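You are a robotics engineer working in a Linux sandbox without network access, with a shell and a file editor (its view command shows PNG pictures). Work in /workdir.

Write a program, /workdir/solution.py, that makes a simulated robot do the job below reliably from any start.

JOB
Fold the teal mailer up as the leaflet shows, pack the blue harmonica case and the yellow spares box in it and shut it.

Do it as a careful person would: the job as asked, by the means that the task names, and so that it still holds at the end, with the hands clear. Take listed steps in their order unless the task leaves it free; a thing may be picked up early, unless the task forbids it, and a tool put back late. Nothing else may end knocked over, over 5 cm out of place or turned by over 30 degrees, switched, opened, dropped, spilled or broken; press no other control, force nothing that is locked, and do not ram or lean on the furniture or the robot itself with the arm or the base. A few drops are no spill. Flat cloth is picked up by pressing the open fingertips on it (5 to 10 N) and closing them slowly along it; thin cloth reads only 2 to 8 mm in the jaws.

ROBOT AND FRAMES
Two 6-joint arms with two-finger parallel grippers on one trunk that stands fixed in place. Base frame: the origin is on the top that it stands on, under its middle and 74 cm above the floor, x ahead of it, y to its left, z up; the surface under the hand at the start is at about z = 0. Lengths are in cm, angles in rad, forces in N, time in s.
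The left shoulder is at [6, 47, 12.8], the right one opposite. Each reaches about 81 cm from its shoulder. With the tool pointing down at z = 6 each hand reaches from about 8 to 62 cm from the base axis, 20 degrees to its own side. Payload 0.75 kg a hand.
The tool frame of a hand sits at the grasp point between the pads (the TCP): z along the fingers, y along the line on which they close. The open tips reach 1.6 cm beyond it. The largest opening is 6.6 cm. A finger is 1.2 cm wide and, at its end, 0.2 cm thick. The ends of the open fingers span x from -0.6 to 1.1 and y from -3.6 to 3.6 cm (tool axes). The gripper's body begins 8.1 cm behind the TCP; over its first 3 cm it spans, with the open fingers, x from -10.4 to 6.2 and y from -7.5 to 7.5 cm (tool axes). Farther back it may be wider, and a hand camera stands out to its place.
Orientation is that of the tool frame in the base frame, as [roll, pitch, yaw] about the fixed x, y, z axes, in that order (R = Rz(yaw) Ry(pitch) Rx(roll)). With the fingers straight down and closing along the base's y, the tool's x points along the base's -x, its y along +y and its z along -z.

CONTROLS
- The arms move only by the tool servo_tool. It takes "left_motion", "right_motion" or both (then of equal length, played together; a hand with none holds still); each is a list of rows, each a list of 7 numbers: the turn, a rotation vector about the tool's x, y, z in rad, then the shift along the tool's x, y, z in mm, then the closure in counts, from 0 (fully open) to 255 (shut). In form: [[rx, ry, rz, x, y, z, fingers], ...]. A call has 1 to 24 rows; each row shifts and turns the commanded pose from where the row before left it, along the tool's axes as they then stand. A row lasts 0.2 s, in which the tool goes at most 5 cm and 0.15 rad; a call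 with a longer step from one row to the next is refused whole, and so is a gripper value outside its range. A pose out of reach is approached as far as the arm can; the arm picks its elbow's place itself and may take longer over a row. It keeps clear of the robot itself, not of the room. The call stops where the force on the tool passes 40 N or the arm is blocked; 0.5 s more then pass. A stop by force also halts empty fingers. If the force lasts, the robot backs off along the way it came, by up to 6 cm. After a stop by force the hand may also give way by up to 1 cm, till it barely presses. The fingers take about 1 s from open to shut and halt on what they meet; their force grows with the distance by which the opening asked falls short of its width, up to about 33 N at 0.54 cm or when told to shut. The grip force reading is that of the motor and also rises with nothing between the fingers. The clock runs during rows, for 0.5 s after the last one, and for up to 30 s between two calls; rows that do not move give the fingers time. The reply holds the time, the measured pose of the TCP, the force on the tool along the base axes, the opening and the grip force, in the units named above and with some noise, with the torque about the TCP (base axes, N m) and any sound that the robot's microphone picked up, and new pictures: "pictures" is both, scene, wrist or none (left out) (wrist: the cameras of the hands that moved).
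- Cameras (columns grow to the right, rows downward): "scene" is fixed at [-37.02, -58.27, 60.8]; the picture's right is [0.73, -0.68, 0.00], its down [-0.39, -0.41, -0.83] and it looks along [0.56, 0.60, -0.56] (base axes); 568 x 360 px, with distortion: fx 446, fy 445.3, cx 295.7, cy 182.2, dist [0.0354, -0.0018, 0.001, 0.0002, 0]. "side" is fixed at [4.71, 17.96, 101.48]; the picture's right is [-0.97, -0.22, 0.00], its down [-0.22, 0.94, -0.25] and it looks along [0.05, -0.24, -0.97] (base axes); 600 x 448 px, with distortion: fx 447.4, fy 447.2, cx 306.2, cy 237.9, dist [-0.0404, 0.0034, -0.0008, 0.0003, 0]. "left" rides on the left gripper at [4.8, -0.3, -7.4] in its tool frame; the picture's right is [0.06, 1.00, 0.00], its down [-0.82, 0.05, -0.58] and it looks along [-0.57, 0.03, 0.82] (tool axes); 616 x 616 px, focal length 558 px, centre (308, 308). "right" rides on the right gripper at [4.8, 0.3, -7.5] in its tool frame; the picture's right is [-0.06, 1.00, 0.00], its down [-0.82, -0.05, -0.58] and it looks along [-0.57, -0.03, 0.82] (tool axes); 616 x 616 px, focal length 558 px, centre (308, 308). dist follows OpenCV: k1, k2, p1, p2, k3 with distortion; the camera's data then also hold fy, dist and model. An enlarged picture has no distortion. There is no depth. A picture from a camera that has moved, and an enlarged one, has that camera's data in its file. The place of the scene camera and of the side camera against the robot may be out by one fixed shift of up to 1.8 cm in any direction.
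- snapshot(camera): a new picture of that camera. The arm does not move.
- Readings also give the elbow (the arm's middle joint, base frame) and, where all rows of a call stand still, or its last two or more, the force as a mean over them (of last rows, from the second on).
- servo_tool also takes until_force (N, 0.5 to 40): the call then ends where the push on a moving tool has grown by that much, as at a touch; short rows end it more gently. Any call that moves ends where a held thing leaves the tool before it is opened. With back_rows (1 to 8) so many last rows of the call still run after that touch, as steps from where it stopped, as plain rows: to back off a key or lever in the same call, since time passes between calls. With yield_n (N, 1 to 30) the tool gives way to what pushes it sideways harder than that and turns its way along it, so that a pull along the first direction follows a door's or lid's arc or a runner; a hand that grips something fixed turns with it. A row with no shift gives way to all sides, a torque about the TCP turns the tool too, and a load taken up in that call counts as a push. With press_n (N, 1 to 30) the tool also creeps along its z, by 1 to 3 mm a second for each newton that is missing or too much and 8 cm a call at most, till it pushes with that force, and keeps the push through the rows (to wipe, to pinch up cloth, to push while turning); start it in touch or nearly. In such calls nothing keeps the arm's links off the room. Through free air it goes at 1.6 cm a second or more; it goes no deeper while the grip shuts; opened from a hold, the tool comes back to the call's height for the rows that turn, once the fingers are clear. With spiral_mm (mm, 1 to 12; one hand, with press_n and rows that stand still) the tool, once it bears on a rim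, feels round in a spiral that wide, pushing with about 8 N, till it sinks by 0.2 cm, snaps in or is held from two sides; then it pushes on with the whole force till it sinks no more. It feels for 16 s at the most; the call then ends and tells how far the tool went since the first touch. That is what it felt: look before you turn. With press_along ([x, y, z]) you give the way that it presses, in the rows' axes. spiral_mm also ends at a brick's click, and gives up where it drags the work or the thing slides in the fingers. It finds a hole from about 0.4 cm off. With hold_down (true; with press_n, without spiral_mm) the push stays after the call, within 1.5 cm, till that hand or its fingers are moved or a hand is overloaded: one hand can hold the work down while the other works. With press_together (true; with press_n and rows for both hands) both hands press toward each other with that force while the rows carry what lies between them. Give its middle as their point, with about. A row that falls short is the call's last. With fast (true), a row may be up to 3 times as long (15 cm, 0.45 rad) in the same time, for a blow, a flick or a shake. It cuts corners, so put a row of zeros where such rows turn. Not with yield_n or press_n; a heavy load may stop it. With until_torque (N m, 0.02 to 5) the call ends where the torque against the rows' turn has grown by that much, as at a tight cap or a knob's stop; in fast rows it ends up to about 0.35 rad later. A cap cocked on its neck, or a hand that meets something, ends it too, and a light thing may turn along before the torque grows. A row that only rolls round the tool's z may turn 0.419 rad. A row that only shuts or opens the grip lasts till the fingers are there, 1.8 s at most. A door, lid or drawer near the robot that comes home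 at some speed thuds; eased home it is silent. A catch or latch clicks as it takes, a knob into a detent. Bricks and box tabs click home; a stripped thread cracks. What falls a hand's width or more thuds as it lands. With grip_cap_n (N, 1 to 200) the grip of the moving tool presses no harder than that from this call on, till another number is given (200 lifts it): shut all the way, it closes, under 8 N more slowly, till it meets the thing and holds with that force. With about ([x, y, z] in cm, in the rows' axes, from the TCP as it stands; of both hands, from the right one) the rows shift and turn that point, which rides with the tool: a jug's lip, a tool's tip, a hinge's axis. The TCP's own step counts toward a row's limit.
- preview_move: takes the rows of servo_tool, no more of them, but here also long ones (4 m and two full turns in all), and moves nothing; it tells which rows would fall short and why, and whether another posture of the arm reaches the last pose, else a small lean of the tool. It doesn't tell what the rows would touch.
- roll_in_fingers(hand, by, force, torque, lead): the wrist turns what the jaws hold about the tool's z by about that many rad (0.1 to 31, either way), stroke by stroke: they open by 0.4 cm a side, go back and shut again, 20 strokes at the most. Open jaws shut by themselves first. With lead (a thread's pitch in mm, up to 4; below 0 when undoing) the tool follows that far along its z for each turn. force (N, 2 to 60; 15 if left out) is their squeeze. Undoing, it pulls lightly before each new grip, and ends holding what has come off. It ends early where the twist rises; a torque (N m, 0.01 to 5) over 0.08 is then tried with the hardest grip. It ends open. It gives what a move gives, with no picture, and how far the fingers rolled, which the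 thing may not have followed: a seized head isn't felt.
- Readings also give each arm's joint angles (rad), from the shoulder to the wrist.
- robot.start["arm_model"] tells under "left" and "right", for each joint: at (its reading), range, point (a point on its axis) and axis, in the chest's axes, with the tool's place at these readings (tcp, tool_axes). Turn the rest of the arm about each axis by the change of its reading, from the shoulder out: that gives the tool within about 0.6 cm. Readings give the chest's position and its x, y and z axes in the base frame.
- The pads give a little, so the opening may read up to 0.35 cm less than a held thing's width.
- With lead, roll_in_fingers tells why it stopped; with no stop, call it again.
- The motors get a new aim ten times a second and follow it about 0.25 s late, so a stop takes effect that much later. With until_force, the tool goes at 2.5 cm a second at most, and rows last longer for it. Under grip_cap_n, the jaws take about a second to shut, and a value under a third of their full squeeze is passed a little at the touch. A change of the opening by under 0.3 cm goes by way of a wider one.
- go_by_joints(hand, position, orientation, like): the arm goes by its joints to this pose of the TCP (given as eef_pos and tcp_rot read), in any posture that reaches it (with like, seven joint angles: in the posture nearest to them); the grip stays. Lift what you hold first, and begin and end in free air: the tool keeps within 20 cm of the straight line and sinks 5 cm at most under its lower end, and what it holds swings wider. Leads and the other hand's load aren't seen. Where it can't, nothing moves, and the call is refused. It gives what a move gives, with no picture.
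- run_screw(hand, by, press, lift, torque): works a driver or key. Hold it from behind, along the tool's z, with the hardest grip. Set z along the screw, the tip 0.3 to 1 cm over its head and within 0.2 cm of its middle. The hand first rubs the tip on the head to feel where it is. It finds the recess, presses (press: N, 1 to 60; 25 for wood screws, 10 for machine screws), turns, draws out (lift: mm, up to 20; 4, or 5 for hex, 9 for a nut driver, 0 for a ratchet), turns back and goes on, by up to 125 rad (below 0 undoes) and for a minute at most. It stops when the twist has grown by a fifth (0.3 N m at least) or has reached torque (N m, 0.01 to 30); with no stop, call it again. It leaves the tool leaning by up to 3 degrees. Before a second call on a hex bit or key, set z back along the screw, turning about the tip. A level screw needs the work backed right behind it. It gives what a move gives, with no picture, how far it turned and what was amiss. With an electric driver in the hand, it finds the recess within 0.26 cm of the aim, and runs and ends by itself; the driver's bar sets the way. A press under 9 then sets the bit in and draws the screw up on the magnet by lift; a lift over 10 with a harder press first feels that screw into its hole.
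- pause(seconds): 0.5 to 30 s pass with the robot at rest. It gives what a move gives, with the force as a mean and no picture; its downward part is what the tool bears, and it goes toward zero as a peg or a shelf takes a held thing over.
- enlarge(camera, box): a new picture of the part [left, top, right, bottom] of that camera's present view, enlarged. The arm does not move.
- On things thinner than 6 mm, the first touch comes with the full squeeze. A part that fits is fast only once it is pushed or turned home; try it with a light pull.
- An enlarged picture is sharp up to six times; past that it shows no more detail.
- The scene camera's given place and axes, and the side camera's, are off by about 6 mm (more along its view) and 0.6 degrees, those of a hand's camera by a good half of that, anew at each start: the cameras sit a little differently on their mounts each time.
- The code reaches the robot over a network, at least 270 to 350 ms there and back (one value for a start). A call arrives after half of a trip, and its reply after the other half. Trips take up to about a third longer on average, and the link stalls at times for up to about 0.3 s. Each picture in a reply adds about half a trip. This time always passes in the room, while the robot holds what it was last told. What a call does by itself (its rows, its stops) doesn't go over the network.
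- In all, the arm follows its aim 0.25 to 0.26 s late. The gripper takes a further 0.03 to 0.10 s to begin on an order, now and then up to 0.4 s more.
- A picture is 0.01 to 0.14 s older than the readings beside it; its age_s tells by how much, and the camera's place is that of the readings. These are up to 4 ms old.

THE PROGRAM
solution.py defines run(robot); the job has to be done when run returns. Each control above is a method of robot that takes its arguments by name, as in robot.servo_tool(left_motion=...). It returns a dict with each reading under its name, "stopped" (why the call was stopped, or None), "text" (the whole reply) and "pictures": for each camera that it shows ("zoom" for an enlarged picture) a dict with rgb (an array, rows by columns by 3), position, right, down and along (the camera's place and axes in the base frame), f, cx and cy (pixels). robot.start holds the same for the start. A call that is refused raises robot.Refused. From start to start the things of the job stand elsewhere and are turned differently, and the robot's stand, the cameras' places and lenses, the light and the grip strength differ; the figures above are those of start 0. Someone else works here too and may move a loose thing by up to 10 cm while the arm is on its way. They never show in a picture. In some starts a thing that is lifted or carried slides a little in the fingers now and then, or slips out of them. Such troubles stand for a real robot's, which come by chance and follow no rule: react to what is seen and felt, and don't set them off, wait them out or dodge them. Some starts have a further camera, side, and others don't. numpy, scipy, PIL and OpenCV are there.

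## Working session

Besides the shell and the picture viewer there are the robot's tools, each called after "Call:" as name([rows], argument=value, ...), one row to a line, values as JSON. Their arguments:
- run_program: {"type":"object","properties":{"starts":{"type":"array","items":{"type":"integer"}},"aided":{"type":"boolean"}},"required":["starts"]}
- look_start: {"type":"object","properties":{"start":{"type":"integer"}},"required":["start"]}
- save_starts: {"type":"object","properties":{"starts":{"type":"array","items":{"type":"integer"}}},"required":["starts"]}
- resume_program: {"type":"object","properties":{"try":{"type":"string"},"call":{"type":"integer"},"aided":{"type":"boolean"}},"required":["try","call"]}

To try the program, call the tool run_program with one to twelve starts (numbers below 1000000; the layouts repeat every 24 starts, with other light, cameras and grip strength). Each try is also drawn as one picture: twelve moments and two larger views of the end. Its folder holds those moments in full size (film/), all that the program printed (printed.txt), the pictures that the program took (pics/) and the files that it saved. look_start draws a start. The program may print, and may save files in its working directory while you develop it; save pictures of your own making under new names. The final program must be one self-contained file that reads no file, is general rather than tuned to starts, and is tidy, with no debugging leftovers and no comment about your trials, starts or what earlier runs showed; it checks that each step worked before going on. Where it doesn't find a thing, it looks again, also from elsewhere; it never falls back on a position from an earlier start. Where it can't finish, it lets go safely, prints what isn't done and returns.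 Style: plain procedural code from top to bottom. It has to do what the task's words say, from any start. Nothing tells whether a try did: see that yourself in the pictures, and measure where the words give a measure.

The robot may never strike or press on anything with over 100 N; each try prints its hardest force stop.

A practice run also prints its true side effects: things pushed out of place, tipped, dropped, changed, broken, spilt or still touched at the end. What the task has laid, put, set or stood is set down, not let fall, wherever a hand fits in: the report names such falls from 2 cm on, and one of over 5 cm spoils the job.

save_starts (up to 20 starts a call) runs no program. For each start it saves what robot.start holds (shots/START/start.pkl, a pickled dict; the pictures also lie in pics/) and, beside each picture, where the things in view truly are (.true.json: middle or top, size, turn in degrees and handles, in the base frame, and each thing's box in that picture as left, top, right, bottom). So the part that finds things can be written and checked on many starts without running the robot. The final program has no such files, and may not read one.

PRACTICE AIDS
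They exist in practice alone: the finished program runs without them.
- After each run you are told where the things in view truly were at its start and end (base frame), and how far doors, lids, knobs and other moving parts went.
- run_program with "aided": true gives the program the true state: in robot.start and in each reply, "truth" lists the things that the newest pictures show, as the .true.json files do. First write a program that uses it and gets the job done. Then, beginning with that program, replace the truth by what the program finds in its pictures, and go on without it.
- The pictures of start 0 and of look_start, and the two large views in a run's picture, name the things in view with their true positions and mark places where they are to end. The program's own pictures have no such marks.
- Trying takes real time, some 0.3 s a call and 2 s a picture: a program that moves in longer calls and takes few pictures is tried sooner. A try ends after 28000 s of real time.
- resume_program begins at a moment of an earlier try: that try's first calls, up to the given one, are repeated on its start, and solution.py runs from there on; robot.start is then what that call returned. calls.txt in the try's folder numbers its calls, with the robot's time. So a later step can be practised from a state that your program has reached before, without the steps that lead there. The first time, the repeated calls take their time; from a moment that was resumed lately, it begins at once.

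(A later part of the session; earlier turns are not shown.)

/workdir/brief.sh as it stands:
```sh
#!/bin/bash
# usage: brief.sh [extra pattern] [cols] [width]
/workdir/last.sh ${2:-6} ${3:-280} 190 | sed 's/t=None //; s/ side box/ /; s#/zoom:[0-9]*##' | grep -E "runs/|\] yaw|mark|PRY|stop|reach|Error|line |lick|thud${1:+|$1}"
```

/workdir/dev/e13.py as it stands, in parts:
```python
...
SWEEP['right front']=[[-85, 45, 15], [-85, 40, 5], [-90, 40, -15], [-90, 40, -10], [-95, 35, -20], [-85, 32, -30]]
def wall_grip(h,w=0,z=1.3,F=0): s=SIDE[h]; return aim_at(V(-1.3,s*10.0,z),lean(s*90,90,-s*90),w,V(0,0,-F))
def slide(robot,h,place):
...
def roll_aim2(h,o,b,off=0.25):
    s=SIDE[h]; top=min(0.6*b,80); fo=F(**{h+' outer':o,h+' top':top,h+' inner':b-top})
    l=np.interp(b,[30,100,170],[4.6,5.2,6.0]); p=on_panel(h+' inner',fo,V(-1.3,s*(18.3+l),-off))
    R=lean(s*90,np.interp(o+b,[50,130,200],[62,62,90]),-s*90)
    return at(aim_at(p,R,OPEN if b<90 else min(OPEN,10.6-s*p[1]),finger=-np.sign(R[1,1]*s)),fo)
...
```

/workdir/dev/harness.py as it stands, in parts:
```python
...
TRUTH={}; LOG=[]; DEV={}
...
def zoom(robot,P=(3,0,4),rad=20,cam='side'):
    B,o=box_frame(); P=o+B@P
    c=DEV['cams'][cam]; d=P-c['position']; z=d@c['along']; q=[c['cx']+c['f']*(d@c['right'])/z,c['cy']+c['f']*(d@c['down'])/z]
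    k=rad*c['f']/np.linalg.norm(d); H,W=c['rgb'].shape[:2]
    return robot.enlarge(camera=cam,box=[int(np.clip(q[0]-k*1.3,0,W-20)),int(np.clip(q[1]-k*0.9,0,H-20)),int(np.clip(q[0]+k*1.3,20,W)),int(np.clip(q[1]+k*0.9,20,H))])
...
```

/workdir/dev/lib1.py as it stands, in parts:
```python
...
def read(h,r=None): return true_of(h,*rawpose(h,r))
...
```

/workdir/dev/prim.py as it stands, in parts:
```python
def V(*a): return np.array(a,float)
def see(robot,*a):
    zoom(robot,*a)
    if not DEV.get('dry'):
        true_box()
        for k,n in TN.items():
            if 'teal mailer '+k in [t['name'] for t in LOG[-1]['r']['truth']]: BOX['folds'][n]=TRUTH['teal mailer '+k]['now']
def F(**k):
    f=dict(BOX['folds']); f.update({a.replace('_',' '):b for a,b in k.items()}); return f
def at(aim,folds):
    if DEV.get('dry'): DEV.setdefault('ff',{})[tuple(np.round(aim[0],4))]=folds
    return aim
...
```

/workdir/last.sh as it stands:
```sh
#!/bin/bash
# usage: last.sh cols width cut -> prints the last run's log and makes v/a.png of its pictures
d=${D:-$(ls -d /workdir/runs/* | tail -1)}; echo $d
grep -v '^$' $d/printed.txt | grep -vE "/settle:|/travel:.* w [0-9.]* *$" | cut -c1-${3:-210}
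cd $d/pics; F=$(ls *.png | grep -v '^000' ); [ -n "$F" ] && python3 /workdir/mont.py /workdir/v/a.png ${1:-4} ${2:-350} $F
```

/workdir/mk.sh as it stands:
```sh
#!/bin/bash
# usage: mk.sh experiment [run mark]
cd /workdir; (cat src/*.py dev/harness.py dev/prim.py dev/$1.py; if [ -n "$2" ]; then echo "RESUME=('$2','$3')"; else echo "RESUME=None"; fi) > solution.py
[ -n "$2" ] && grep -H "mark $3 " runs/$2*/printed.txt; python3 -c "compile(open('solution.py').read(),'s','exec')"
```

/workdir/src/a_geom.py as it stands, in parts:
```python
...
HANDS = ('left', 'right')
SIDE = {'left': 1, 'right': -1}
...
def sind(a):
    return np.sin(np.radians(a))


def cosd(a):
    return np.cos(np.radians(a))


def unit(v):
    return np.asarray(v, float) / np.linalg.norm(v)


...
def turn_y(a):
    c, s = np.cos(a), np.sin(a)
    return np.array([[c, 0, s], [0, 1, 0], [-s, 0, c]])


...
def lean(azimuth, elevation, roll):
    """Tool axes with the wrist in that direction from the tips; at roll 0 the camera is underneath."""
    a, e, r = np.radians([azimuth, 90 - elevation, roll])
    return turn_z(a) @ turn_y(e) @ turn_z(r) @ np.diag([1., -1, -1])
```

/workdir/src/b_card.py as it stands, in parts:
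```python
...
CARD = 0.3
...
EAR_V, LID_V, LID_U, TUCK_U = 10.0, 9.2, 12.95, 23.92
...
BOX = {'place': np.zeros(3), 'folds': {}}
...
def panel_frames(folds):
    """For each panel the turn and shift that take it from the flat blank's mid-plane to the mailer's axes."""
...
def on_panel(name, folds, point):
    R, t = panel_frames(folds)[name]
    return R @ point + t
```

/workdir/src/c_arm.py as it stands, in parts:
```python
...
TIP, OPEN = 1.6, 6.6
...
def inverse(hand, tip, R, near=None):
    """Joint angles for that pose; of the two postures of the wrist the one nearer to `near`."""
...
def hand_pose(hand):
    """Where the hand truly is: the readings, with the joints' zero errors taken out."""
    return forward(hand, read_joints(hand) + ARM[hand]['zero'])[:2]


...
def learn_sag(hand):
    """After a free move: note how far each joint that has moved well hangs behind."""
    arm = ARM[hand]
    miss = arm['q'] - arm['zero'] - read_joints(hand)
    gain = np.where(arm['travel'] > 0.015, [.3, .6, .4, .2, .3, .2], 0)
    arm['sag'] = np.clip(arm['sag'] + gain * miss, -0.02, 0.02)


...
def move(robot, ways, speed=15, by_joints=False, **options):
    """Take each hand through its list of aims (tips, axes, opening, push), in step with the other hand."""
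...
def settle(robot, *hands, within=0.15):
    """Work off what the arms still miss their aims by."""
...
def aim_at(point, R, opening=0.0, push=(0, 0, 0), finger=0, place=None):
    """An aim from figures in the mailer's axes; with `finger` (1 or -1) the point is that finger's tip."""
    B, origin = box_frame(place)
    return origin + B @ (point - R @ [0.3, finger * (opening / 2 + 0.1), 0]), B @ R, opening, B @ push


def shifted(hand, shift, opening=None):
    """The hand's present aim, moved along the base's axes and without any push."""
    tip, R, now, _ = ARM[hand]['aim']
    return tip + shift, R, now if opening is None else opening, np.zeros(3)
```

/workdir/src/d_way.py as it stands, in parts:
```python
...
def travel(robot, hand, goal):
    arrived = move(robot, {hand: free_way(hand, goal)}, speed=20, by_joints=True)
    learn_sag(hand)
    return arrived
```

View /workdir/v/a.png

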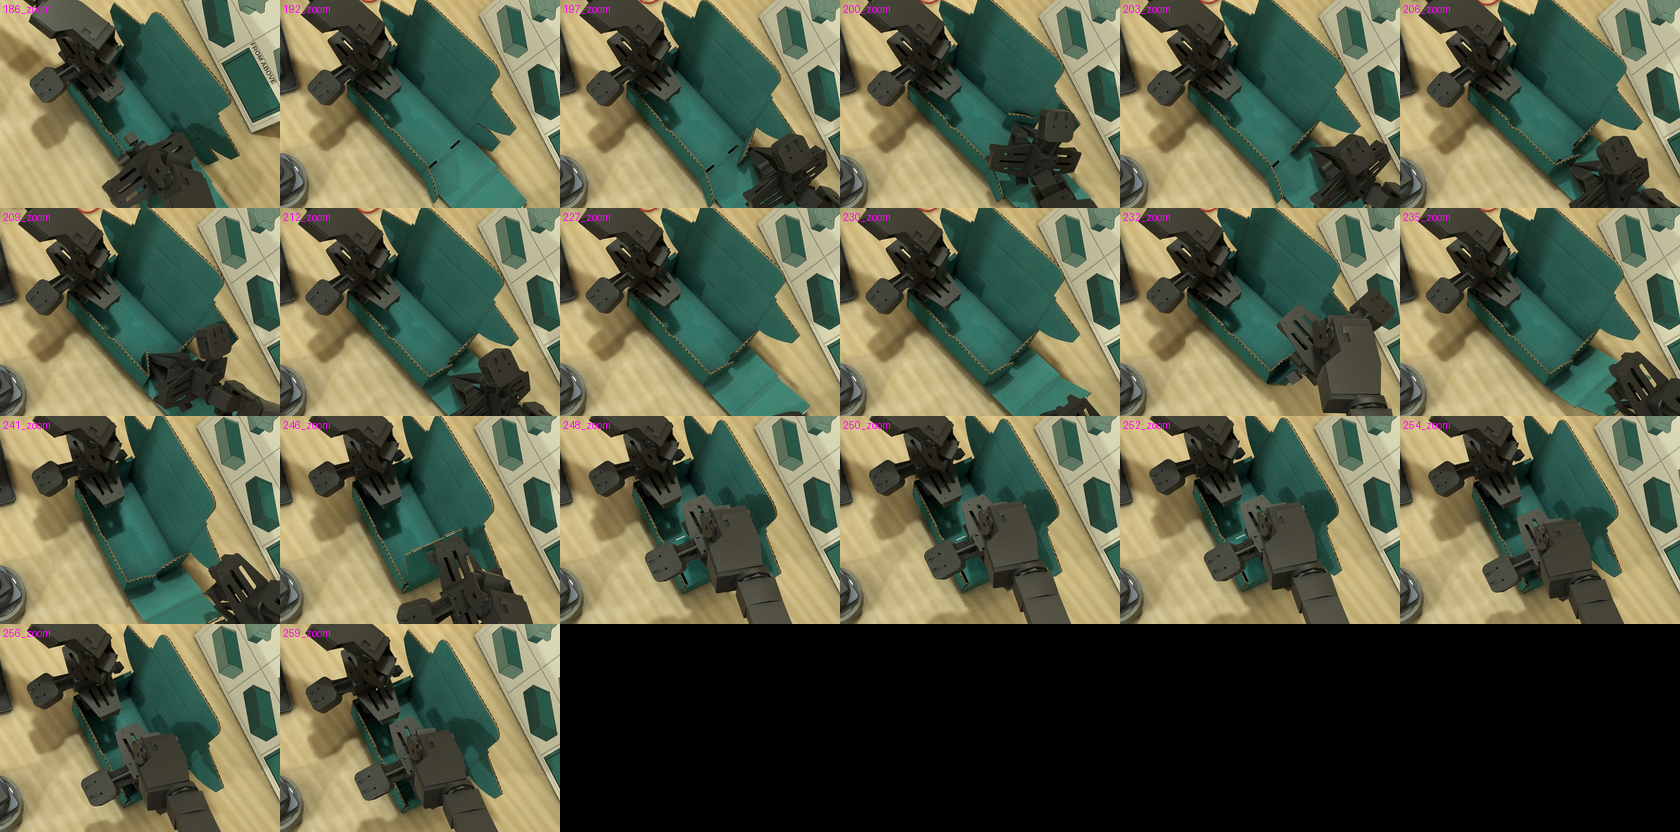

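```bash
cd /workdir && python3 - <<'E'
s=open('dev/e13.py').read()
s=s.replace("np.interp(o+b,[50,130,200],[62,62,90])","np.interp(o+b,[50,185,235],[62,62,90])")
s=s.replace("def wall_grip(h,w=0,z=1.3,F=0)","def wall_grip(h,w=0,z=0.25,F=0)")
open('dev/e13.py','w').write(s)
E
./mk.sh e13; python3 dry.py 9 | sed -n '/mark right_raise/,$p'; ./mk.sh e13 038 right_raise
```

```text
=== mark right_raise at call 162
t=297 roll/travel:415  r base 1.65 body@26/28; r -elbow -2.66 @28/28
t=302 right_roll/roll:667  r -elbow -2.63 @1/13
=== mark right_roll at call 184
runs/038_start9/printed.txt:=== mark right_raise at call 190
```

Call:
resume_program(try="038_start9", call=190, aided=true)

```text
start 9: the program ran to its end; ended at 426 s after 24 calls; force stops 0; side effects: harp mailer is still touched; harp mailer left side is still touched; harp mailer left inner is still touched; picture: runs/039_start9/film.png
truly, at the start (base frame, cm): teal mailer middle [12.3, -14.1, 0.2], turned -93.0 degrees; blue harmonica case middle [12.8, 26.3, 1.8], turned -109.0 degrees; teal mailer inside top [12.7, -14.2, 0.3], turned -93.0 degrees; yellow spares box middle [6.0, 28.7, 1.3], turned -109.0 degrees; teal mailer left lid wing middle [31.2, -3.1, 0.2], turned to 0.0 degrees (shut 90.0, open 0.0); teal mailer lid middle [30.7, -15.0, 0.2], turned to -0.0 degrees (shut 90.0, open 0.0); teal mailer tuck flap middle [39.5, -15.5, 0.2], turned to -0.0 degrees (shut 90.0, open 0.0); teal mailer left back ear middle [22.0, -2.1, 0.2], turned to 0.0 degrees (shut 90.0, open 0.0); mailer leaflet middle [55.9, -16.1, 13.3], turned -106.0 degrees; teal mailer back wall middle [21.6, -14.6, 0.2], turned to -0.0 degrees (shut 90.0, open 0.0); teal mailer right lid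 wing middle [30.1, -26.9, 0.2], turned to 0.0 degrees (shut 90.0, open 0.0); teal mailer left outer wall middle [13.0, -0.2, 0.2], turned to -0.0 degrees (shut 90.0, open 0.0); teal mailer right back ear middle [20.8, -27.1, 0.2], turned to 0.0 degrees (shut 90.0, open 0.0); teal mailer left wall top middle [13.2, 3.8, 0.2], turned to 0.0 degrees (shut 90.0, open 0.0); teal mailer left inner wall middle [13.4, 7.7, 0.2], turned to 0.0 degrees (shut 90.0, open 0.0); red patch lead middle [41.2, 24.2, 0.3]
truly, at the end (base frame, cm): teal mailer middle [26.2, -3.2, 0.2], turned -101.0 degrees; blue harmonica case middle [12.8, 26.3, 1.8], turned -109.0 degrees; yellow spares box middle [6.0, 28.7, 1.3], turned -109.0 degrees; teal mailer right front ear middle [21.1, -12.4, 3.8], turned to 89.5 degrees (shut 90.0, open 0.0); teal mailer right outer wall middle [24.2, -13.3, 3.8], turned to 89.7 degrees (shut 90.0, open 0.0); teal mailer right inner wall middle [24.4, -12.6, 4.0], turned to 99.1 degrees (shut 90.0, open 0.0); teal mailer left front ear middle [24.8, 7.3, 3.8], turned to 89.5 degrees (shut 90.0, open 0.0); teal mailer left outer wall middle [28.1, 7.0, 3.8], turned to 89.9 degrees (shut 90.0, open 0.0); teal mailer left inner wall middle [28.0, 6.4, 3.9], turned to 96.8 degrees (shut 90.0, open 0.0); teal mailer right wall top middle [24.3, -13.0, 7.5], turned to 80.3 degrees (shut 90.0, open 0.0); teal mailer right back ear middle [27.7, -13.6, 3.8], turned to 89.5 degrees (shut 90.0, open 0.0); teal mailer left back ear middle [31.4, 6.0, 3.8], turned to 89.5 degrees (shut 90.0, open 0.0); teal mailer left wall top middle [28.1, 6.7, 7.5], turned to 83.6 degrees (shut 90.0, open 0.0); teal mailer front wall middle [20.5, -2.1, 3.8], turned to 87.1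 degrees (shut 90.0, open 0.0); teal mailer back wall middle [32.0, -4.3, 3.8], turned to 85.6 degrees (shut 90.0, open 0.0); teal mailer right lid wing middle [30.4, -16.1, 12.9], turned to 0.2 degrees (shut 90.0, open 0.0)
truly, parts that move: teal mailer left lid wing turns from 90 (shut) to 0 (open) degrees: 0 at the start, 0 to 1.4 on the way, 1.2 at the end; teal mailer lid turns from 90 (shut) to 0 (open) degrees: -0 at the start, -0 to 0.4 on the way, 0.2 at the end; teal mailer tuck flap turns from 90 (shut) to 0 (open) degrees: -0 at the start, -0 to -0 on the way, -0 at the end; teal mailer left back ear turns from 90 (shut) to 0 (open) degrees: 0 at the start, 0 to 89.6 on the way, 89.5 at the end; teal mailer back wall turns from 90 (shut) to 0 (open) degrees: -0 at the start, -0 to 85.7 on the way, 85.6 at the end; teal mailer right lid wing turns from 90 (shut) to 0 (open) degrees: 0 at the start, 0 to 0.2 on the way, 0.2 at the end; teal mailer left outer wall turns from 90 (shut) to 0 (open) degrees: -0 at the start, -0 to 90.1 on the way, 89.9 at the end; teal mailer right back ear turns from 90 (shut) to 0 (open) degrees: 0 at the start, -14 to 152.8 on the way, 89.5 at the end
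```

```bash
cd /workdir && ./brief.sh "roll:" | sed -E 's/L(BE|FE|IW|OW|WT)=[0-9]+ //g'
```

```text
/workdir/runs/039_start9
195 see [26.2, -3.3, 0.2] yaw-10 BW=86 FW=88 RBE=88 RIW=4 RWT=15
198 t=402.7 right_roll/roll:667 | r -0.8 -11.9 11.6 e 5 -1 7 F -4 -10 -1 w 6.55 
199 roll [26.2, -3.2, 0.2] yaw-11 FW=87 RBE=88 RFE=89 RIW=8 ROW=83 RWT=22
200 t=405.9 right_roll/roll:668 | r -0.5 -7.2 6.9 e 8 2 11 F -5 -11 1 w 6.44 
201 roll [26.3, -3.0, 0.2] yaw-11 FW=87 RBE=92 RFE=94 RIW=14 ROW=90 RWT=71
202 t=409.5 right_roll/roll:669 | r -0.5 -8.2 4.0 e 8 5 13 F 5 12 1 w 4.23 stopped in row 10 (right hand): the held thing left the tool; the commanded pose is now the measured one
203 roll [26.3, -3.0, 0.2] yaw-11 BW=86 FW=87 RBE=90 RFE=90 RIW=39 ROW=90 RWT=98
204 t=412.9 right_roll/roll:670 | r -1.4 -9.3 1.8 e -1 5 2 F 6 19 5 w 2.18 
205 roll [26.2, -3.2, 0.2] yaw-11 BW=86 FW=87 RBE=89 RFE=89 RIW=91 ROW=89 RWT=79
206 t=414.9 right_roll/roll:672 | r -1.4 -9.9 1.6 e -1 2 3 F 2 7 9 w 0.84 
207 roll [26.2, -3.2, 0.2] yaw-11 BW=86 FW=87 RBE=90 RFE=90 RIW=108 ROW=90 RWT=72
208 t=417.1 right_roll/roll:673 | r -1.4 -9.9 1.5 e -1 1 6 F 1 8 14 w 0.84 
209 roll [26.2, -3.2, 0.2] yaw-11 BW=86 FW=87 RBE=90 RFE=90 RIW=101 ROW=90 RWT=80
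210 t=420.5 right_roll/roll:674 | r -1.3 -9.9 1.6 e -0 1 7 F 1 1 -0 w 5.01 
211 see [26.2, -3.2, 0.2] yaw-11 BW=86 FW=87 RBE=90 RFE=90 RIW=100 ROW=90 RWT=80
212 t=422.5 right_roll/roll:674 | r -1.1 -10.0 1.6 e -0 1 7 F 1 1 -1 w 5.01 
213 t=423.9 right_roll/roll:674 | r -1.4 -10.0 1.6 e -1 0 3 F -3 -7 0 w 0.84 heard: click, click
214 t=425.8 right_roll/roll:674 | r -1.4 -10.0 1.7 e -1 1 4 F -2 -4 -1 w 4.98 
=== mark right_roll at call 214
```

```bash
cd /workdir && python3 - <<'E'
s=open('dev/e13.py').read()
s=s.replace("def wall_grip(h,w=0,z=0.25,F=0)","def wall_grip(h,w=0,z=1.3,F=0)")
s=s[:s.index('STEPS=')]+'''
def pack_one(robot,name,size,u,tilt):
    t=TRUTH[name]; c=V(*t['centre'][:2],0); deep=min(1.5,size[2]-0.6); z=0.4+size[2]-deep
    R=min((lean(t['yaw']+k,90,0) for k in (0,180)),key=lambda R:abs(inverse('left',c,R)[5]))
    G=lambda z,w:(c+V(0,0,z)-0.3*R[:,0],R,w,np.zeros(3))
    travel(robot,'left',G(6,OPEN)); move(robot,{'left':[G(z+1,6),G(z,6)]},speed=6); settle(robot,'left',within=0.2)
    move(robot,{'left':[G(z,0)]*4}); dz=hand_pose('left')[0][2]-0.4
    move(robot,{'left':[G(13,0)]},speed=12)
    P=lambda u,z,k,w=0:aim_at(V(u,0,z),turn_y(-np.radians(k))@lean(90,90,0),w)
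    z=CARD+dz*cosd(tilt)+size[1]/2*sind(tilt)
    move(robot,{'left':[aim_at(V(-4,8,13),lean(90,90,0)),P(-2.5,11,0)]},by_joints=True); learn_sag('left')
    move(robot,{'left':[P(-2.2+0.14*tilt,7,tilt),P(u-0.4,z+1.5,tilt)]},speed=6); settle(robot,'left'); zoom(robot)
    move(robot,{'left':[P(u,z,tilt)]},speed=3); settle(robot,'left',within=0.3)
    move(robot,{'left':[P(u-0.01*tilt,z,tilt,size[1]+0.6)]*4}); zoom(robot)
    move(robot,{'left':[P(-2.2+0.14*tilt,7,tilt,size[1]+0.6),P(-2.5,10,0,size[1]+0.6)]},speed=8); see(robot); print(TRUTH[name])
def pack(robot):
    move(robot,{'right':[aim_at(V(-2,-10,9.5),lean(-90,90,90),5)]}); travel(robot,'right',aim_at(V(-6,-24,10),lean(-90,90,90),5))
    move(robot,{'left':[shifted('left',V(0,0,0),4)]*3+[aim_at(V(-2,10,10),lean(90,90,-90),4)]}); see(robot)
    pack_one(robot,'yellow spares box',(16.8,3.8,1.8),3.2,20); pack_one(robot,'blue harmonica case',(17,4,2.8),-1,0)
def corner_grip(h,z=3,w=0): s=SIDE[h]; return aim_at(V(-2.5-0.36*(z-3),s*10,z),turn_y(-np.radians(20))@lean(s*90,90,-s*90),w)
def hold_wall(robot,h):
    travel(robot,h,corner_grip(h,9.5,3.2)); settle(robot,h,within=0.3); move(robot,{h:[corner_grip(h,4,3.2)]},speed=8); settle(robot,h,within=0.2)
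    move(robot,{h:[corner_grip(h,4,0)]*4}); see(robot)
def tuck_aim(t,w=0,out=0,lid=0):
    f=F(tuck=t,lid=lid); R=panel_frames(f)['tuck'][0]@lean(90,0,TROLL)
    return at(aim_at(on_panel('tuck',f,V(TUCK_U+3,6.2+out,0)),R,w),f)
TROLL=-90
def fold_tuck(robot):
    hold_wall(robot,'right'); T=tuck_aim
    travel(robot,'left',T(0,5,4.5)); move(robot,{'left':[T(0,5)]},speed=8); settle(robot,'left',within=0.3); move(robot,{'left':[T(0)]*5}); zoom(robot)
    move(robot,{'left':[T(t) for t in range(6,61,6)]}); zoom(robot)
    move(robot,{'left':[T(t) for t in range(66,127,6)]}); zoom(robot)
    move(robot,{'left':[T(t) for t in range(120,65,-6)]+[T(66,2.5)]*3+[T(66,2.5,5)]}); BOX['folds']['tuck']=65; see(robot)
WING={'left':[(70,45,0),(80,45,0),(100,45,0),(120,45,0)],'right':[(-70,45,0),(-80,45,0),(-100,45,0),(-120,45,0)]}
def wing_aim(h,e):
    s=SIDE[h]; f=F(**{h+' wing':e}); R=lean(*[np.interp(e,[-30,20,70,120],c) for c in zip(*WING[h])])
    return at(aim_at(on_panel(h+' wing',f,V(LID_U+4.6,s*(LID_V+4.6),-0.5)),R),f if e>0 else F())
def sweep_wing(robot,h):
    travel(robot,h,wing_aim(h,-30)); move(robot,{h:[wing_aim(h,e) for e in range(-20,61,10)]},speed=6); zoom(robot)
    move(robot,{h:[wing_aim(h,e) for e in range(70,121,10)]},speed=6); zoom(robot)
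    move(robot,{h:[wing_aim(h,e) for e in range(100,39,-20)]},speed=8); BOX['folds'][h+' wing']=68; see(robot)
def wings(robot):
    sweep_wing(robot,'left'); hold_wall(robot,'left'); move(robot,{'right':[corner_grip('right',4,3.2)]*3+[corner_grip('right',9.5,3.2)]}); sweep_wing(robot,'right')
def straddle(h,lid,e,out=0):
    s=SIDE[h]; f=F(**{'lid':lid,'left wing':e,'right wing':e})
    a=on_panel(h+' wing',f,V(LID_U+7.5,s*(LID_V+3.0),-0.25)); b=on_panel('lid',f,V(LID_U+7.5,s*(LID_V-2.2),-0.25))
    y=unit(b-a); d=panel_frames(f)['lid'][0][:,0]; n=np.cross(y,d); n*=np.sign(n[1]*s); z=-unit(n+0.6*d)
    x=np.cross(y,z); k=-np.sign(x[2])*SFLIP
    return at(aim_at((a+b)/2-out*z,np.c_[k*x,k*y,z],OPEN if out else np.linalg.norm(b-a)-0.2),f)
SFLIP=1
def wings_in(robot):
    move(robot,{'left':[corner_grip('left',4,3.2)]*3+[corner_grip('left',9.5,3.2)]}); L=BOX['folds'].get('lid',0)
    for h in HANDS: travel(robot,h,straddle(h,L,65,2.5))
    settle(robot,*HANDS,within=0.3); zoom(robot)
    for way in ([(L+2,68),(L+8,85),(max(L+10,18),100)],[(l,102) for l in range(22,39,4)],[(l,98) for l in range(42,59,4)]):
        move(robot,{h:[straddle(h,*a) for a in way] for h in HANDS},speed=3); zoom(robot)
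    move(robot,{h:[straddle(h,50,88,3.5)] for h in HANDS},speed=5); BOX['folds'].update({'lid':45,'left wing':88,'right wing':88}); see(robot)
STEPS=[setup,back_up,carry,front_lift,front_up,left_ears,raise_side,nudge,roll1,roll2,to_left,right_ears,right_raise,right_roll,pack,fold_tuck,wings,wings_in]
'''
open('dev/e14.py','w').write(s)
E
./mk.sh e14; python3 dry.py 9 -v | sed -n '/mark right_roll/,$p'
```

```text
=== mark right_roll at call 184
t=320 pack:693 rq[ 65 8 103 0 69 -105] 
t=322 pack/travel:415 rq[ 66 -19 132 0 67 -104] 
t=324 pack:694 lq[ 64 19 86 0 75 -126] 
t=328 pack_one/travel:415 lq[ 90 -25 145 0 60 -19] 
t=330 pack/pack_one:682 lq[ 90 -17 151 0 47 -19] l -elbow -2.63 @5/5
t=331 pack/pack_one:683 lq[ 90 -17 151 0 47 -19] l -elbow -2.63 @1/4
t=333 pack/pack_one:684 lq[ 90 -32 135 0 77 -19] l -elbow -2.59 @1/5
t=337 pack/pack_one:687 lq[ 71 37 54 0 89 -29] 
t=340 pack/pack_one:688 lq[ 73 38 70 -20 64 -20] l card 0.07 rail-lid@9/9
t=341 pack/pack_one:689 lq[ 72 40 70 -20 62 -19] l card 0.23 rail-lid@1/3
t=343 pack/pack_one:690 lq[ 72 40 70 -20 62 -19] l card 0.37 rail-lid@1/4
t=345 pack/pack_one:691 lq[ 71 37 56 0 87 -29] l card 0.32 rail-lid@1/8
{'name': 'yellow spares box', 'centre': [6.0, 28.7, 1.3], 'size': [16.8, 3.8, 1.8], 'yaw': -109.0, 'tilt': 0, 'foot_top_z': [0.4, 2.2]}
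t=348 pack_one/travel:415 lq[ 72 -18 139 0 59 -37] 
t=350 pack/pack_one:682 lq[ 72 -12 144 0 48 -37] 
t=352 pack/pack_one:683 lq[ 72 -12 144 0 48 -37] 
t=353 pack/pack_one:684 lq[ 72 -24 130 0 75 -37] 
t=357 pack/pack_one:687 lq[ 71 37 54 0 89 -29] 
t=359 pack/pack_one:688 lq[ 70 41 62 0 77 -30] l card 0.40 rail-lid@8/8
t=361 pack/pack_one:689 lq[ 69 42 63 0 75 -31] l card 0.04 rail-lid@3/3
t=362 pack/pack_one:690 lq[ 69 42 63 0 75 -31] l card 0.04 rail-lid@1/4
t=364 pack/pack_one:691 lq[ 71 37 56 0 87 -29] l card 0.29 rail-lid@1/6
{'name': 'blue harmonica case', 'centre': [12.8, 26.3, 1.8], 'size': [17.0, 4.0, 2.8], 'yaw': -109.0, 'tilt': 0, 'foot_top_z': [0.4, 3.2]}
=== mark pack at call 212
t=367 hold_wall/travel:415 rq[ 81 7 107 -22 68 -81] r base -0.69 rail@4/10; arms 0.44 rail@10/10
t=369 fold_tuck/hold_wall:698 rq[ 78 12 112 -24 58 -79] arms 0.30 finger@3/4
t=371 fold_tuck/hold_wall:699 rq[ 78 12 112 -24 58 -79] arms 0.53 finger@1/4
t=376 fold_tuck/travel:415 lq[ 31 17 112 103 74 54] arms 2.31 block@1/36
t=380 fold_tuck/travel:415  
t=381 fold_tuck:706 lq[ 37 20 107 107 69 54] 
t=383 fold_tuck:706 lq[ 37 20 107 107 69 54] 
t=386 fold_tuck:707 lq[ 39 18 113 110 69 -11] 
t=389 fold_tuck:708 lq[ 39 22 114 111 71 -81] l card 0.02 rail-left wing@6/11
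t=393 fold_tuck:709 lq[ 32 15 118 105 75 -17] l card 0.02 rail-left wing@5/15
=== mark fold_tuck at call 227
t=399 sweep_wing/travel:415 lq[ 34 26 84 47 74 -102] 
t=401 wings/sweep_wing:715 lq[ 43 5 113 53 44 -86] 
t=403 wings/sweep_wing:716 lq[ 58 4 115 28 19 -35] 
t=406 wings/sweep_wing:717 lq[ 38 9 108 53 53 -93] 
t=411 hold_wall/travel:415 lq[ 76 11 102 -21 61 -105] 
t=413 wings/hold_wall:698 lq[ 73 17 105 -23 52 -103] 
t=414 wings/hold_wall:699 lq[ 73 17 105 -23 52 -103] 
t=416 wings:719 rq[ 81 7 107 -22 68 -81] 
t=421 sweep_wing/travel:415 rq[ 27 2 118 53 58 -103] 
t=424 wings/sweep_wing:715 rq[ 46 -15 136 50 26 -67] 
t=426 wings/sweep_wing:716 rq[ 66 -8 129 -37 18 47] r q5 0.24 @4/6; r -jump -0.44 @4/6
t=429 wings/sweep_wing:717 rq[ 39 -12 134 56 36 -83] r q5 0.24 @2/8; r -jump -0.45 @3/8
=== mark wings at call 246
t=431 wings_in:728 lq[ 76 11 102 -21 61 -105] 
t=436 wings_in/travel:415 lq[ 36 49 44 58 113 -104] l leaflet -2.03 body@22/22
t=439 wings_in/travel:415 rq[ 26 20 95 58 93 -117] 
t=442 wings_in:732 lq[ 40 20 92 57 71 -119] rq[ 37 -1 121 64 53 -118] l leaflet -1.52 body@1/10
t=444 wings_in:732 lq[ 46 9 108 58 49 -134] rq[ 49 -9 131 62 30 -125] 
t=446 wings_in:732 lq[ 53 4 121 64 29 -155] rq[ 61 -10 137 46 7 -118] r q5 0.13 @5/5
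t=448 wings_in:733 lq[ 47 3 111 46 48 -137] rq[ 52 -16 131 38 31 -112] r q5 0.21 @1/5
=== mark wings_in at call 258
```

```bash
cd /workdir && python3 - <<'E'
s=open('dev/e14.py').read()
s=s.replace("6.2+out","6.8+out").replace("    hold_wall(robot,'right'); T=tuck_aim\n    travel(robot,'left',T(0,5,4.5));","    T=tuck_aim\n    travel(robot,'left',T(0,5,4.5)); hold_wall(robot,'right'); BOX['place']=V(24.5,-3,0); move(robot,{'right':[corner_grip('right',4)],'left':[T(0,5,4.5)]},speed=5); see(robot);")
s=s.replace("(-100,45,0),(-120,45,0)]","(-85,40,0),(-90,35,0)]").replace("(100,45,0),(120,45,0)]","(85,40,0),(85,35,0)]").replace("n+0.6*d","n+(1.2-lid/55)*d")
s=s.replace("V(-6,-24,10)","V(-3,-24,10)")
open('dev/e14.py','w').write(s)
E
./mk.sh e14; python3 dry.py 9 | sed -n '/mark pack/,$p'
```

```text
=== mark pack at call 212
t=390 fold_tuck:708  l card 0.45 rail-left wing@6/11
t=394 fold_tuck:709  l card 0.45 rail-left wing@5/15
=== mark fold_tuck at call 229
=== mark wings at call 249
t=447 wings_in:732  r limit -0.03 q6@5/5; l limit 0.04 q6@5/5
t=449 wings_in:733  r limit 0.06 q6@1/5
=== mark wings_in at call 261
```

```bash
cd /workdir && sed -i "s#(1.2-lid/55)#(1.1-lid/80)#" dev/e14.py && ./mk.sh e14; python3 dry.py 9 -v | sed -n '/mark wings /,$p';  ./mk.sh e14 039 right_roll
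```

```text
=== mark wings at call 249
t=432 wings_in:728 lq[ 81 13 99 -22 67 -90] 
t=437 wings_in/travel:415 lq[ 40 28 70 44 95 -103] 
t=440 wings_in/travel:415 rq[ 34 21 82 42 95 -110] 
t=443 wings_in:732 lq[ 47 9 103 47 55 -102] rq[ 41 2 113 48 58 -109] 
t=445 wings_in:732 lq[ 52 2 118 58 35 -124] rq[ 45 -6 127 60 40 -132] 
t=447 wings_in:732 lq[ 55 2 126 81 28 -163] rq[ 47 -6 136 80 34 -168] 
t=449 wings_in:733 lq[ 50 -3 120 52 41 -133] rq[ 42 -10 128 54 46 -140] 
=== mark wings_in at call 261
runs/039_start9/printed.txt:=== mark right_roll at call 214
```

Call:
resume_program(try="039_start9", call=214, aided=true)

```text
start 9: the program ran to its end; ended at 612 s after 103 calls; force stops 0; side effects: none; picture: runs/040_start9/film.png
truly, at the start (base frame, cm): teal mailer middle [12.3, -14.1, 0.2], turned -93.0 degrees; blue harmonica case middle [12.8, 26.3, 1.8], turned -109.0 degrees; teal mailer inside top [12.7, -14.2, 0.3], turned -93.0 degrees; yellow spares box middle [6.0, 28.7, 1.3], turned -109.0 degrees; teal mailer left lid wing middle [31.2, -3.1, 0.2], turned to 0.0 degrees (shut 90.0, open 0.0); teal mailer lid middle [30.7, -15.0, 0.2], turned to -0.0 degrees (shut 90.0, open 0.0); teal mailer tuck flap middle [39.5, -15.5, 0.2], turned to -0.0 degrees (shut 90.0, open 0.0); teal mailer left back ear middle [22.0, -2.1, 0.2], turned to 0.0 degrees (shut 90.0, open 0.0); mailer leaflet middle [55.9, -16.1, 13.3], turned -106.0 degrees; teal mailer back wall middle [21.6, -14.6, 0.2], turned to -0.0 degrees (shut 90.0, open 0.0); teal mailer right lid wing middle [30.1, -26.9, 0.2], turned to 0.0 degrees (shut 90.0, open 0.0); teal mailer left outer wall middle [13.0, -0.2, 0.2], turned to -0.0 degrees (shut 90.0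, open 0.0); teal mailer right back ear middle [20.8, -27.1, 0.2], turned to 0.0 degrees (shut 90.0, open 0.0); teal mailer left wall top middle [13.2, 3.8, 0.2], turned to 0.0 degrees (shut 90.0, open 0.0); teal mailer left inner wall middle [13.4, 7.7, 0.2], turned to 0.0 degrees (shut 90.0, open 0.0); red patch lead middle [41.2, 24.2, 0.3]
truly, at the end (base frame, cm): teal mailer middle [17.8, -2.0, 0.2], turned -86.0 degrees; blue harmonica case middle [16.7, -2.5, 1.7], turned -86.0 degrees; teal mailer inside top [18.2, -2.0, 0.3], turned -86.0 degrees; yellow spares box middle [21.1, -2.7, 1.2], turned -87.0 degrees; teal mailer left lid wing middle [21.9, 10.2, 12.9], turned to -1.8 degrees (shut 90.0, open 0.0); teal mailer right lid wing middle [20.9, -12.3, 12.5], turned to 61.9 degrees (shut 90.0, open 0.0); teal mailer right wall top middle [18.5, -12.0, 7.5], turned to 81.4 degrees (shut 90.0, open 0.0); teal mailer left wall top middle [17.2, 8.0, 7.5], turned to 83.9 degrees (shut 90.0, open 0.0); teal mailer lid middle [22.6, -1.7, 12.9], turned to 7.0 degrees (shut 90.0, open 0.0); teal mailer tuck flap middle [18.8, -2.0, 19.6], turned to 59.1 degrees (shut 90.0, open 0.0); teal mailer right back ear middle [21.5, -11.8, 3.6], turned to 89.5 degrees (shut 90.0, open 0.0); teal mailer right outer wall middle [18.5, -12.4, 3.8], turned to 89.7 degrees (shut 90.0, open 0.0); teal mailer right inner wall middle [18.5, -11.6, 4.0], turned to 98.0 degrees (shut 90.0, open 0.0); teal mailer left inner wall middle [17.2, 7.6, 3.9], turned to 95.5 degrees (shut 90.0, open 0.0); teal mailer left outer wall middle [17.1, 8.3, 3.8], turned to 89.7 degrees (shut 90.0, open 0.0); teal mailer right front ear middle [15.0, -12.2, 3.9], turned to 89.5 degrees (shut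 90.0, open 0.0)
truly, parts that move: teal mailer left lid wing turns from 90 (shut) to 0 (open) degrees: 0 at the start, -27.7 to 14.2 on the way, -1.8 at the end; teal mailer lid turns from 90 (shut) to 0 (open) degrees: -0 at the start, -2.9 to 18.9 on the way, 7 at the end; teal mailer tuck flap turns from 90 (shut) to 0 (open) degrees: -0 at the start, -0 to 117.8 on the way, 59.1 at the end; teal mailer left back ear turns from 90 (shut) to 0 (open) degrees: 0 at the start, 0 to 89.5 on the way, 89.5 at the end; teal mailer back wall turns from 90 (shut) to 0 (open) degrees: -0 at the start, -0 to 91 on the way, 91 at the end; teal mailer right lid wing turns from 90 (shut) to 0 (open) degrees: 0 at the start, 0 to 119 on the way, 61.9 at the end; teal mailer left outer wall turns from 90 (shut) to 0 (open) degrees: -0 at the start, -0 to 90.2 on the way, 89.7 at the end; teal mailer right back ear turns from 90 (shut) to 0 (open) degrees: 0 at the start, 0 to 94.3 on the way, 89.5 at the end
```

```bash
cd /workdir && ./brief.sh "pack_one:6(89|90)|name|wings_in|fold_tuck:" | sed -E 's/[LR](BE|FE|IW|OW|WT)=[0-9]+ ?//g'
```

```text
/workdir/runs/040_start9
218 see [26.3, -3.5, 0.2] yaw-10 BW=86 FW=87 
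230 pack_one [26.5, -2.9, 0.2] yaw-11 BW=86 FW=87 
231 t=456.2 pack/pack_one:689 | l 3.1 0.2 1.7 e -1 2 2 F -1 0 8 w 3.75 
234 t=460.5 pack/pack_one:690 | l 3.0 -0.4 2.1 e -0 -4 6 F 8 -23 -2 w 4.45 
235 pack_one [26.8, -3.2, 0.2] yaw-8 BW=85 FW=87 L=-2 
237 see [26.8, -3.2, 0.2] yaw-8 BW=85 FW=87 L=-2 
{'name': 'yellow spares box', 'centre': [29.6, -4.5, 1.2], 'size': [16.8, 3.8, 1.8], 'yaw': -99.0, 'tilt': 0, 'foot_top_z': [0.3, 2.1]}
247 pack_one [26.8, -3.2, 0.2] yaw-8 BW=85 FW=87 L=-2 
248 t=485.1 pack/pack_one:689 | l -1.1 0.0 2.0 e -1 0 4 F 1 -6 8 w 3.95 
252 t=491.7 pack/pack_one:690 | l -0.8 -0.3 2.0 e 2 -3 5 F -3 7 -1 w 4.56 
253 pack_one [27.1, -3.5, 0.2] yaw-8 BW=85 FW=85 
255 see [27.1, -3.5, 0.2] yaw-8 BW=85 FW=85 
{'name': 'blue harmonica case', 'centre': [25.8, -3.6, 1.7], 'size': [17.0, 4.0, 2.8], 'yaw': -99.0, 'tilt': 0, 'foot_top_z': [0.3, 3.1]}
=== mark pack at call 255
265 see [27.1, -3.4, 0.2] yaw-9 BW=85 FW=85 
266 t=518.0 fold_tuck:706 | l 7.5 11.5 22.6 e -1 1 13 F 13 -6 -5 w 4.96 | r -2.4 -9.9 4.1 e 4 1 0 F 5 14 0 w 0.87 
267 see [25.0, -3.0, 0.2] yaw-1 tilt1 BW=85 FW=85 
268 t=520.1 fold_tuck:706 | l 7.4 7.0 22.4 e -1 2 11 F -10 9 1 w 4.96 
271 t=525.1 fold_tuck:706 | l 7.4 6.8 21.1 e -1 0 -3 F -3 0 5 w 0.20 
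272 fold_tuck [24.8, -3.0, 0.2] yaw0 tilt1 BW=85 FW=85 
273 t=528.5 fold_tuck:707 | l 4.4 6.7 20.8 e -4 -1 7 F 2 -2 3 w 0.39 
274 fold_tuck [25.1, -3.0, 0.4] yaw-1 tilt2 BW=85 FW=84 L=4 TF=42
275 t=532.1 fold_tuck:708 | l 4.2 6.6 17.8 e -5 -2 10 F -12 6 3 w 0.22 
276 fold_tuck [25.1, -3.1, 0.4] yaw-1 tilt2 BW=85 FW=84 LLW=-28 L=3 TF=118
277 t=536.9 fold_tuck:709 | l 4.4 11.8 21.1 e -3 -0 12 F 10 -7 -5 w 2.52 
278 see [24.8, -3.0, 0.4] yaw-1 tilt2 BW=85 FW=84 LLW=-11 TF=60
=== mark fold_tuck at call 278
282 sweep_wing [24.1, -2.9, 0.3] yaw3 tilt1 FW=84 LLW=14 L=7 
284 sweep_wing [23.6, -2.9, 0.3] yaw5 tilt1 FW=84 LLW=10 L=12 TF=60
286 see [23.6, -2.8, 0.3] yaw4 tilt1 FW=84 LLW=2 L=2 
295 see [23.8, -3.0, 0.2] yaw4 tilt1 BW=91 FW=84 LLW=2 
299 sweep_wing [22.9, -3.2, 0.2] yaw1 FW=84 LLW=2 L=6 RLW=39 
301 sweep_wing [23.4, -3.0, 0.2] yaw3 FW=84 RLW=119 TF=59
303 see [23.4, -3.0, 0.2] yaw3 BW=91 FW=84 LLW=2 RLW=62 
=== mark wings at call 303
304 t=589.0 wings_in:728 | l -4.7 9.6 10.8 e 2 -4 13 F 0 2 -8 w 3.16 
309 wings_in [23.4, -3.0, 0.2] yaw3 LLW=2 RLW=62 TF=59
310 t=604.0 wings_in:732 | l 1.9 8.0 15.7 e 1 -0 16 F 12 -10 0 w 3.58 | r 1.8 -8.1 14.2 e 0 -1 2 F 13 8 0 w 3.56 
311 wings_in [21.6, -2.2, 0.2] yaw3 LLW=2 L=6 RLW=86 TF=59
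312 t=606.5 wings_in:732 | l -0.1 7.7 14.2 e 2 -2 17 F 9 -10 1 w 3.61 | r -0.1 -7.8 13.1 e 2 1 7 F 10 8 1 w 3.58 
313 wings_in [20.8, -2.0, 0.2] yaw2 LLW=2 L=18 RLW=86 TF=59
314 t=608.9 wings_in:732 | l -1.3 7.6 12.1 e 3 -5 19 F 5 -2 7 w 3.70 | r -1.5 -7.7 10.6 e 1 3 5 F 4 -1 7 w 3.75 
315 wings_in [18.4, -2.1, 0.2] yaw2 LLW=-6 L=19 RLW=82 TF=59
316 t=611.5 wings_in:733 | l -1.1 10.6 15.0 e 0 -2 14 F -2 -1 -10 w 6.58 | r -1.1 -10.7 13.9 e -0 1 3 F 0 3 -9 w 6.55 
317 see [17.8, -2.0, 0.2] yaw4 LLW=-2 L=7 RLW=62 TF=59
=== mark wings_in at call 317
```

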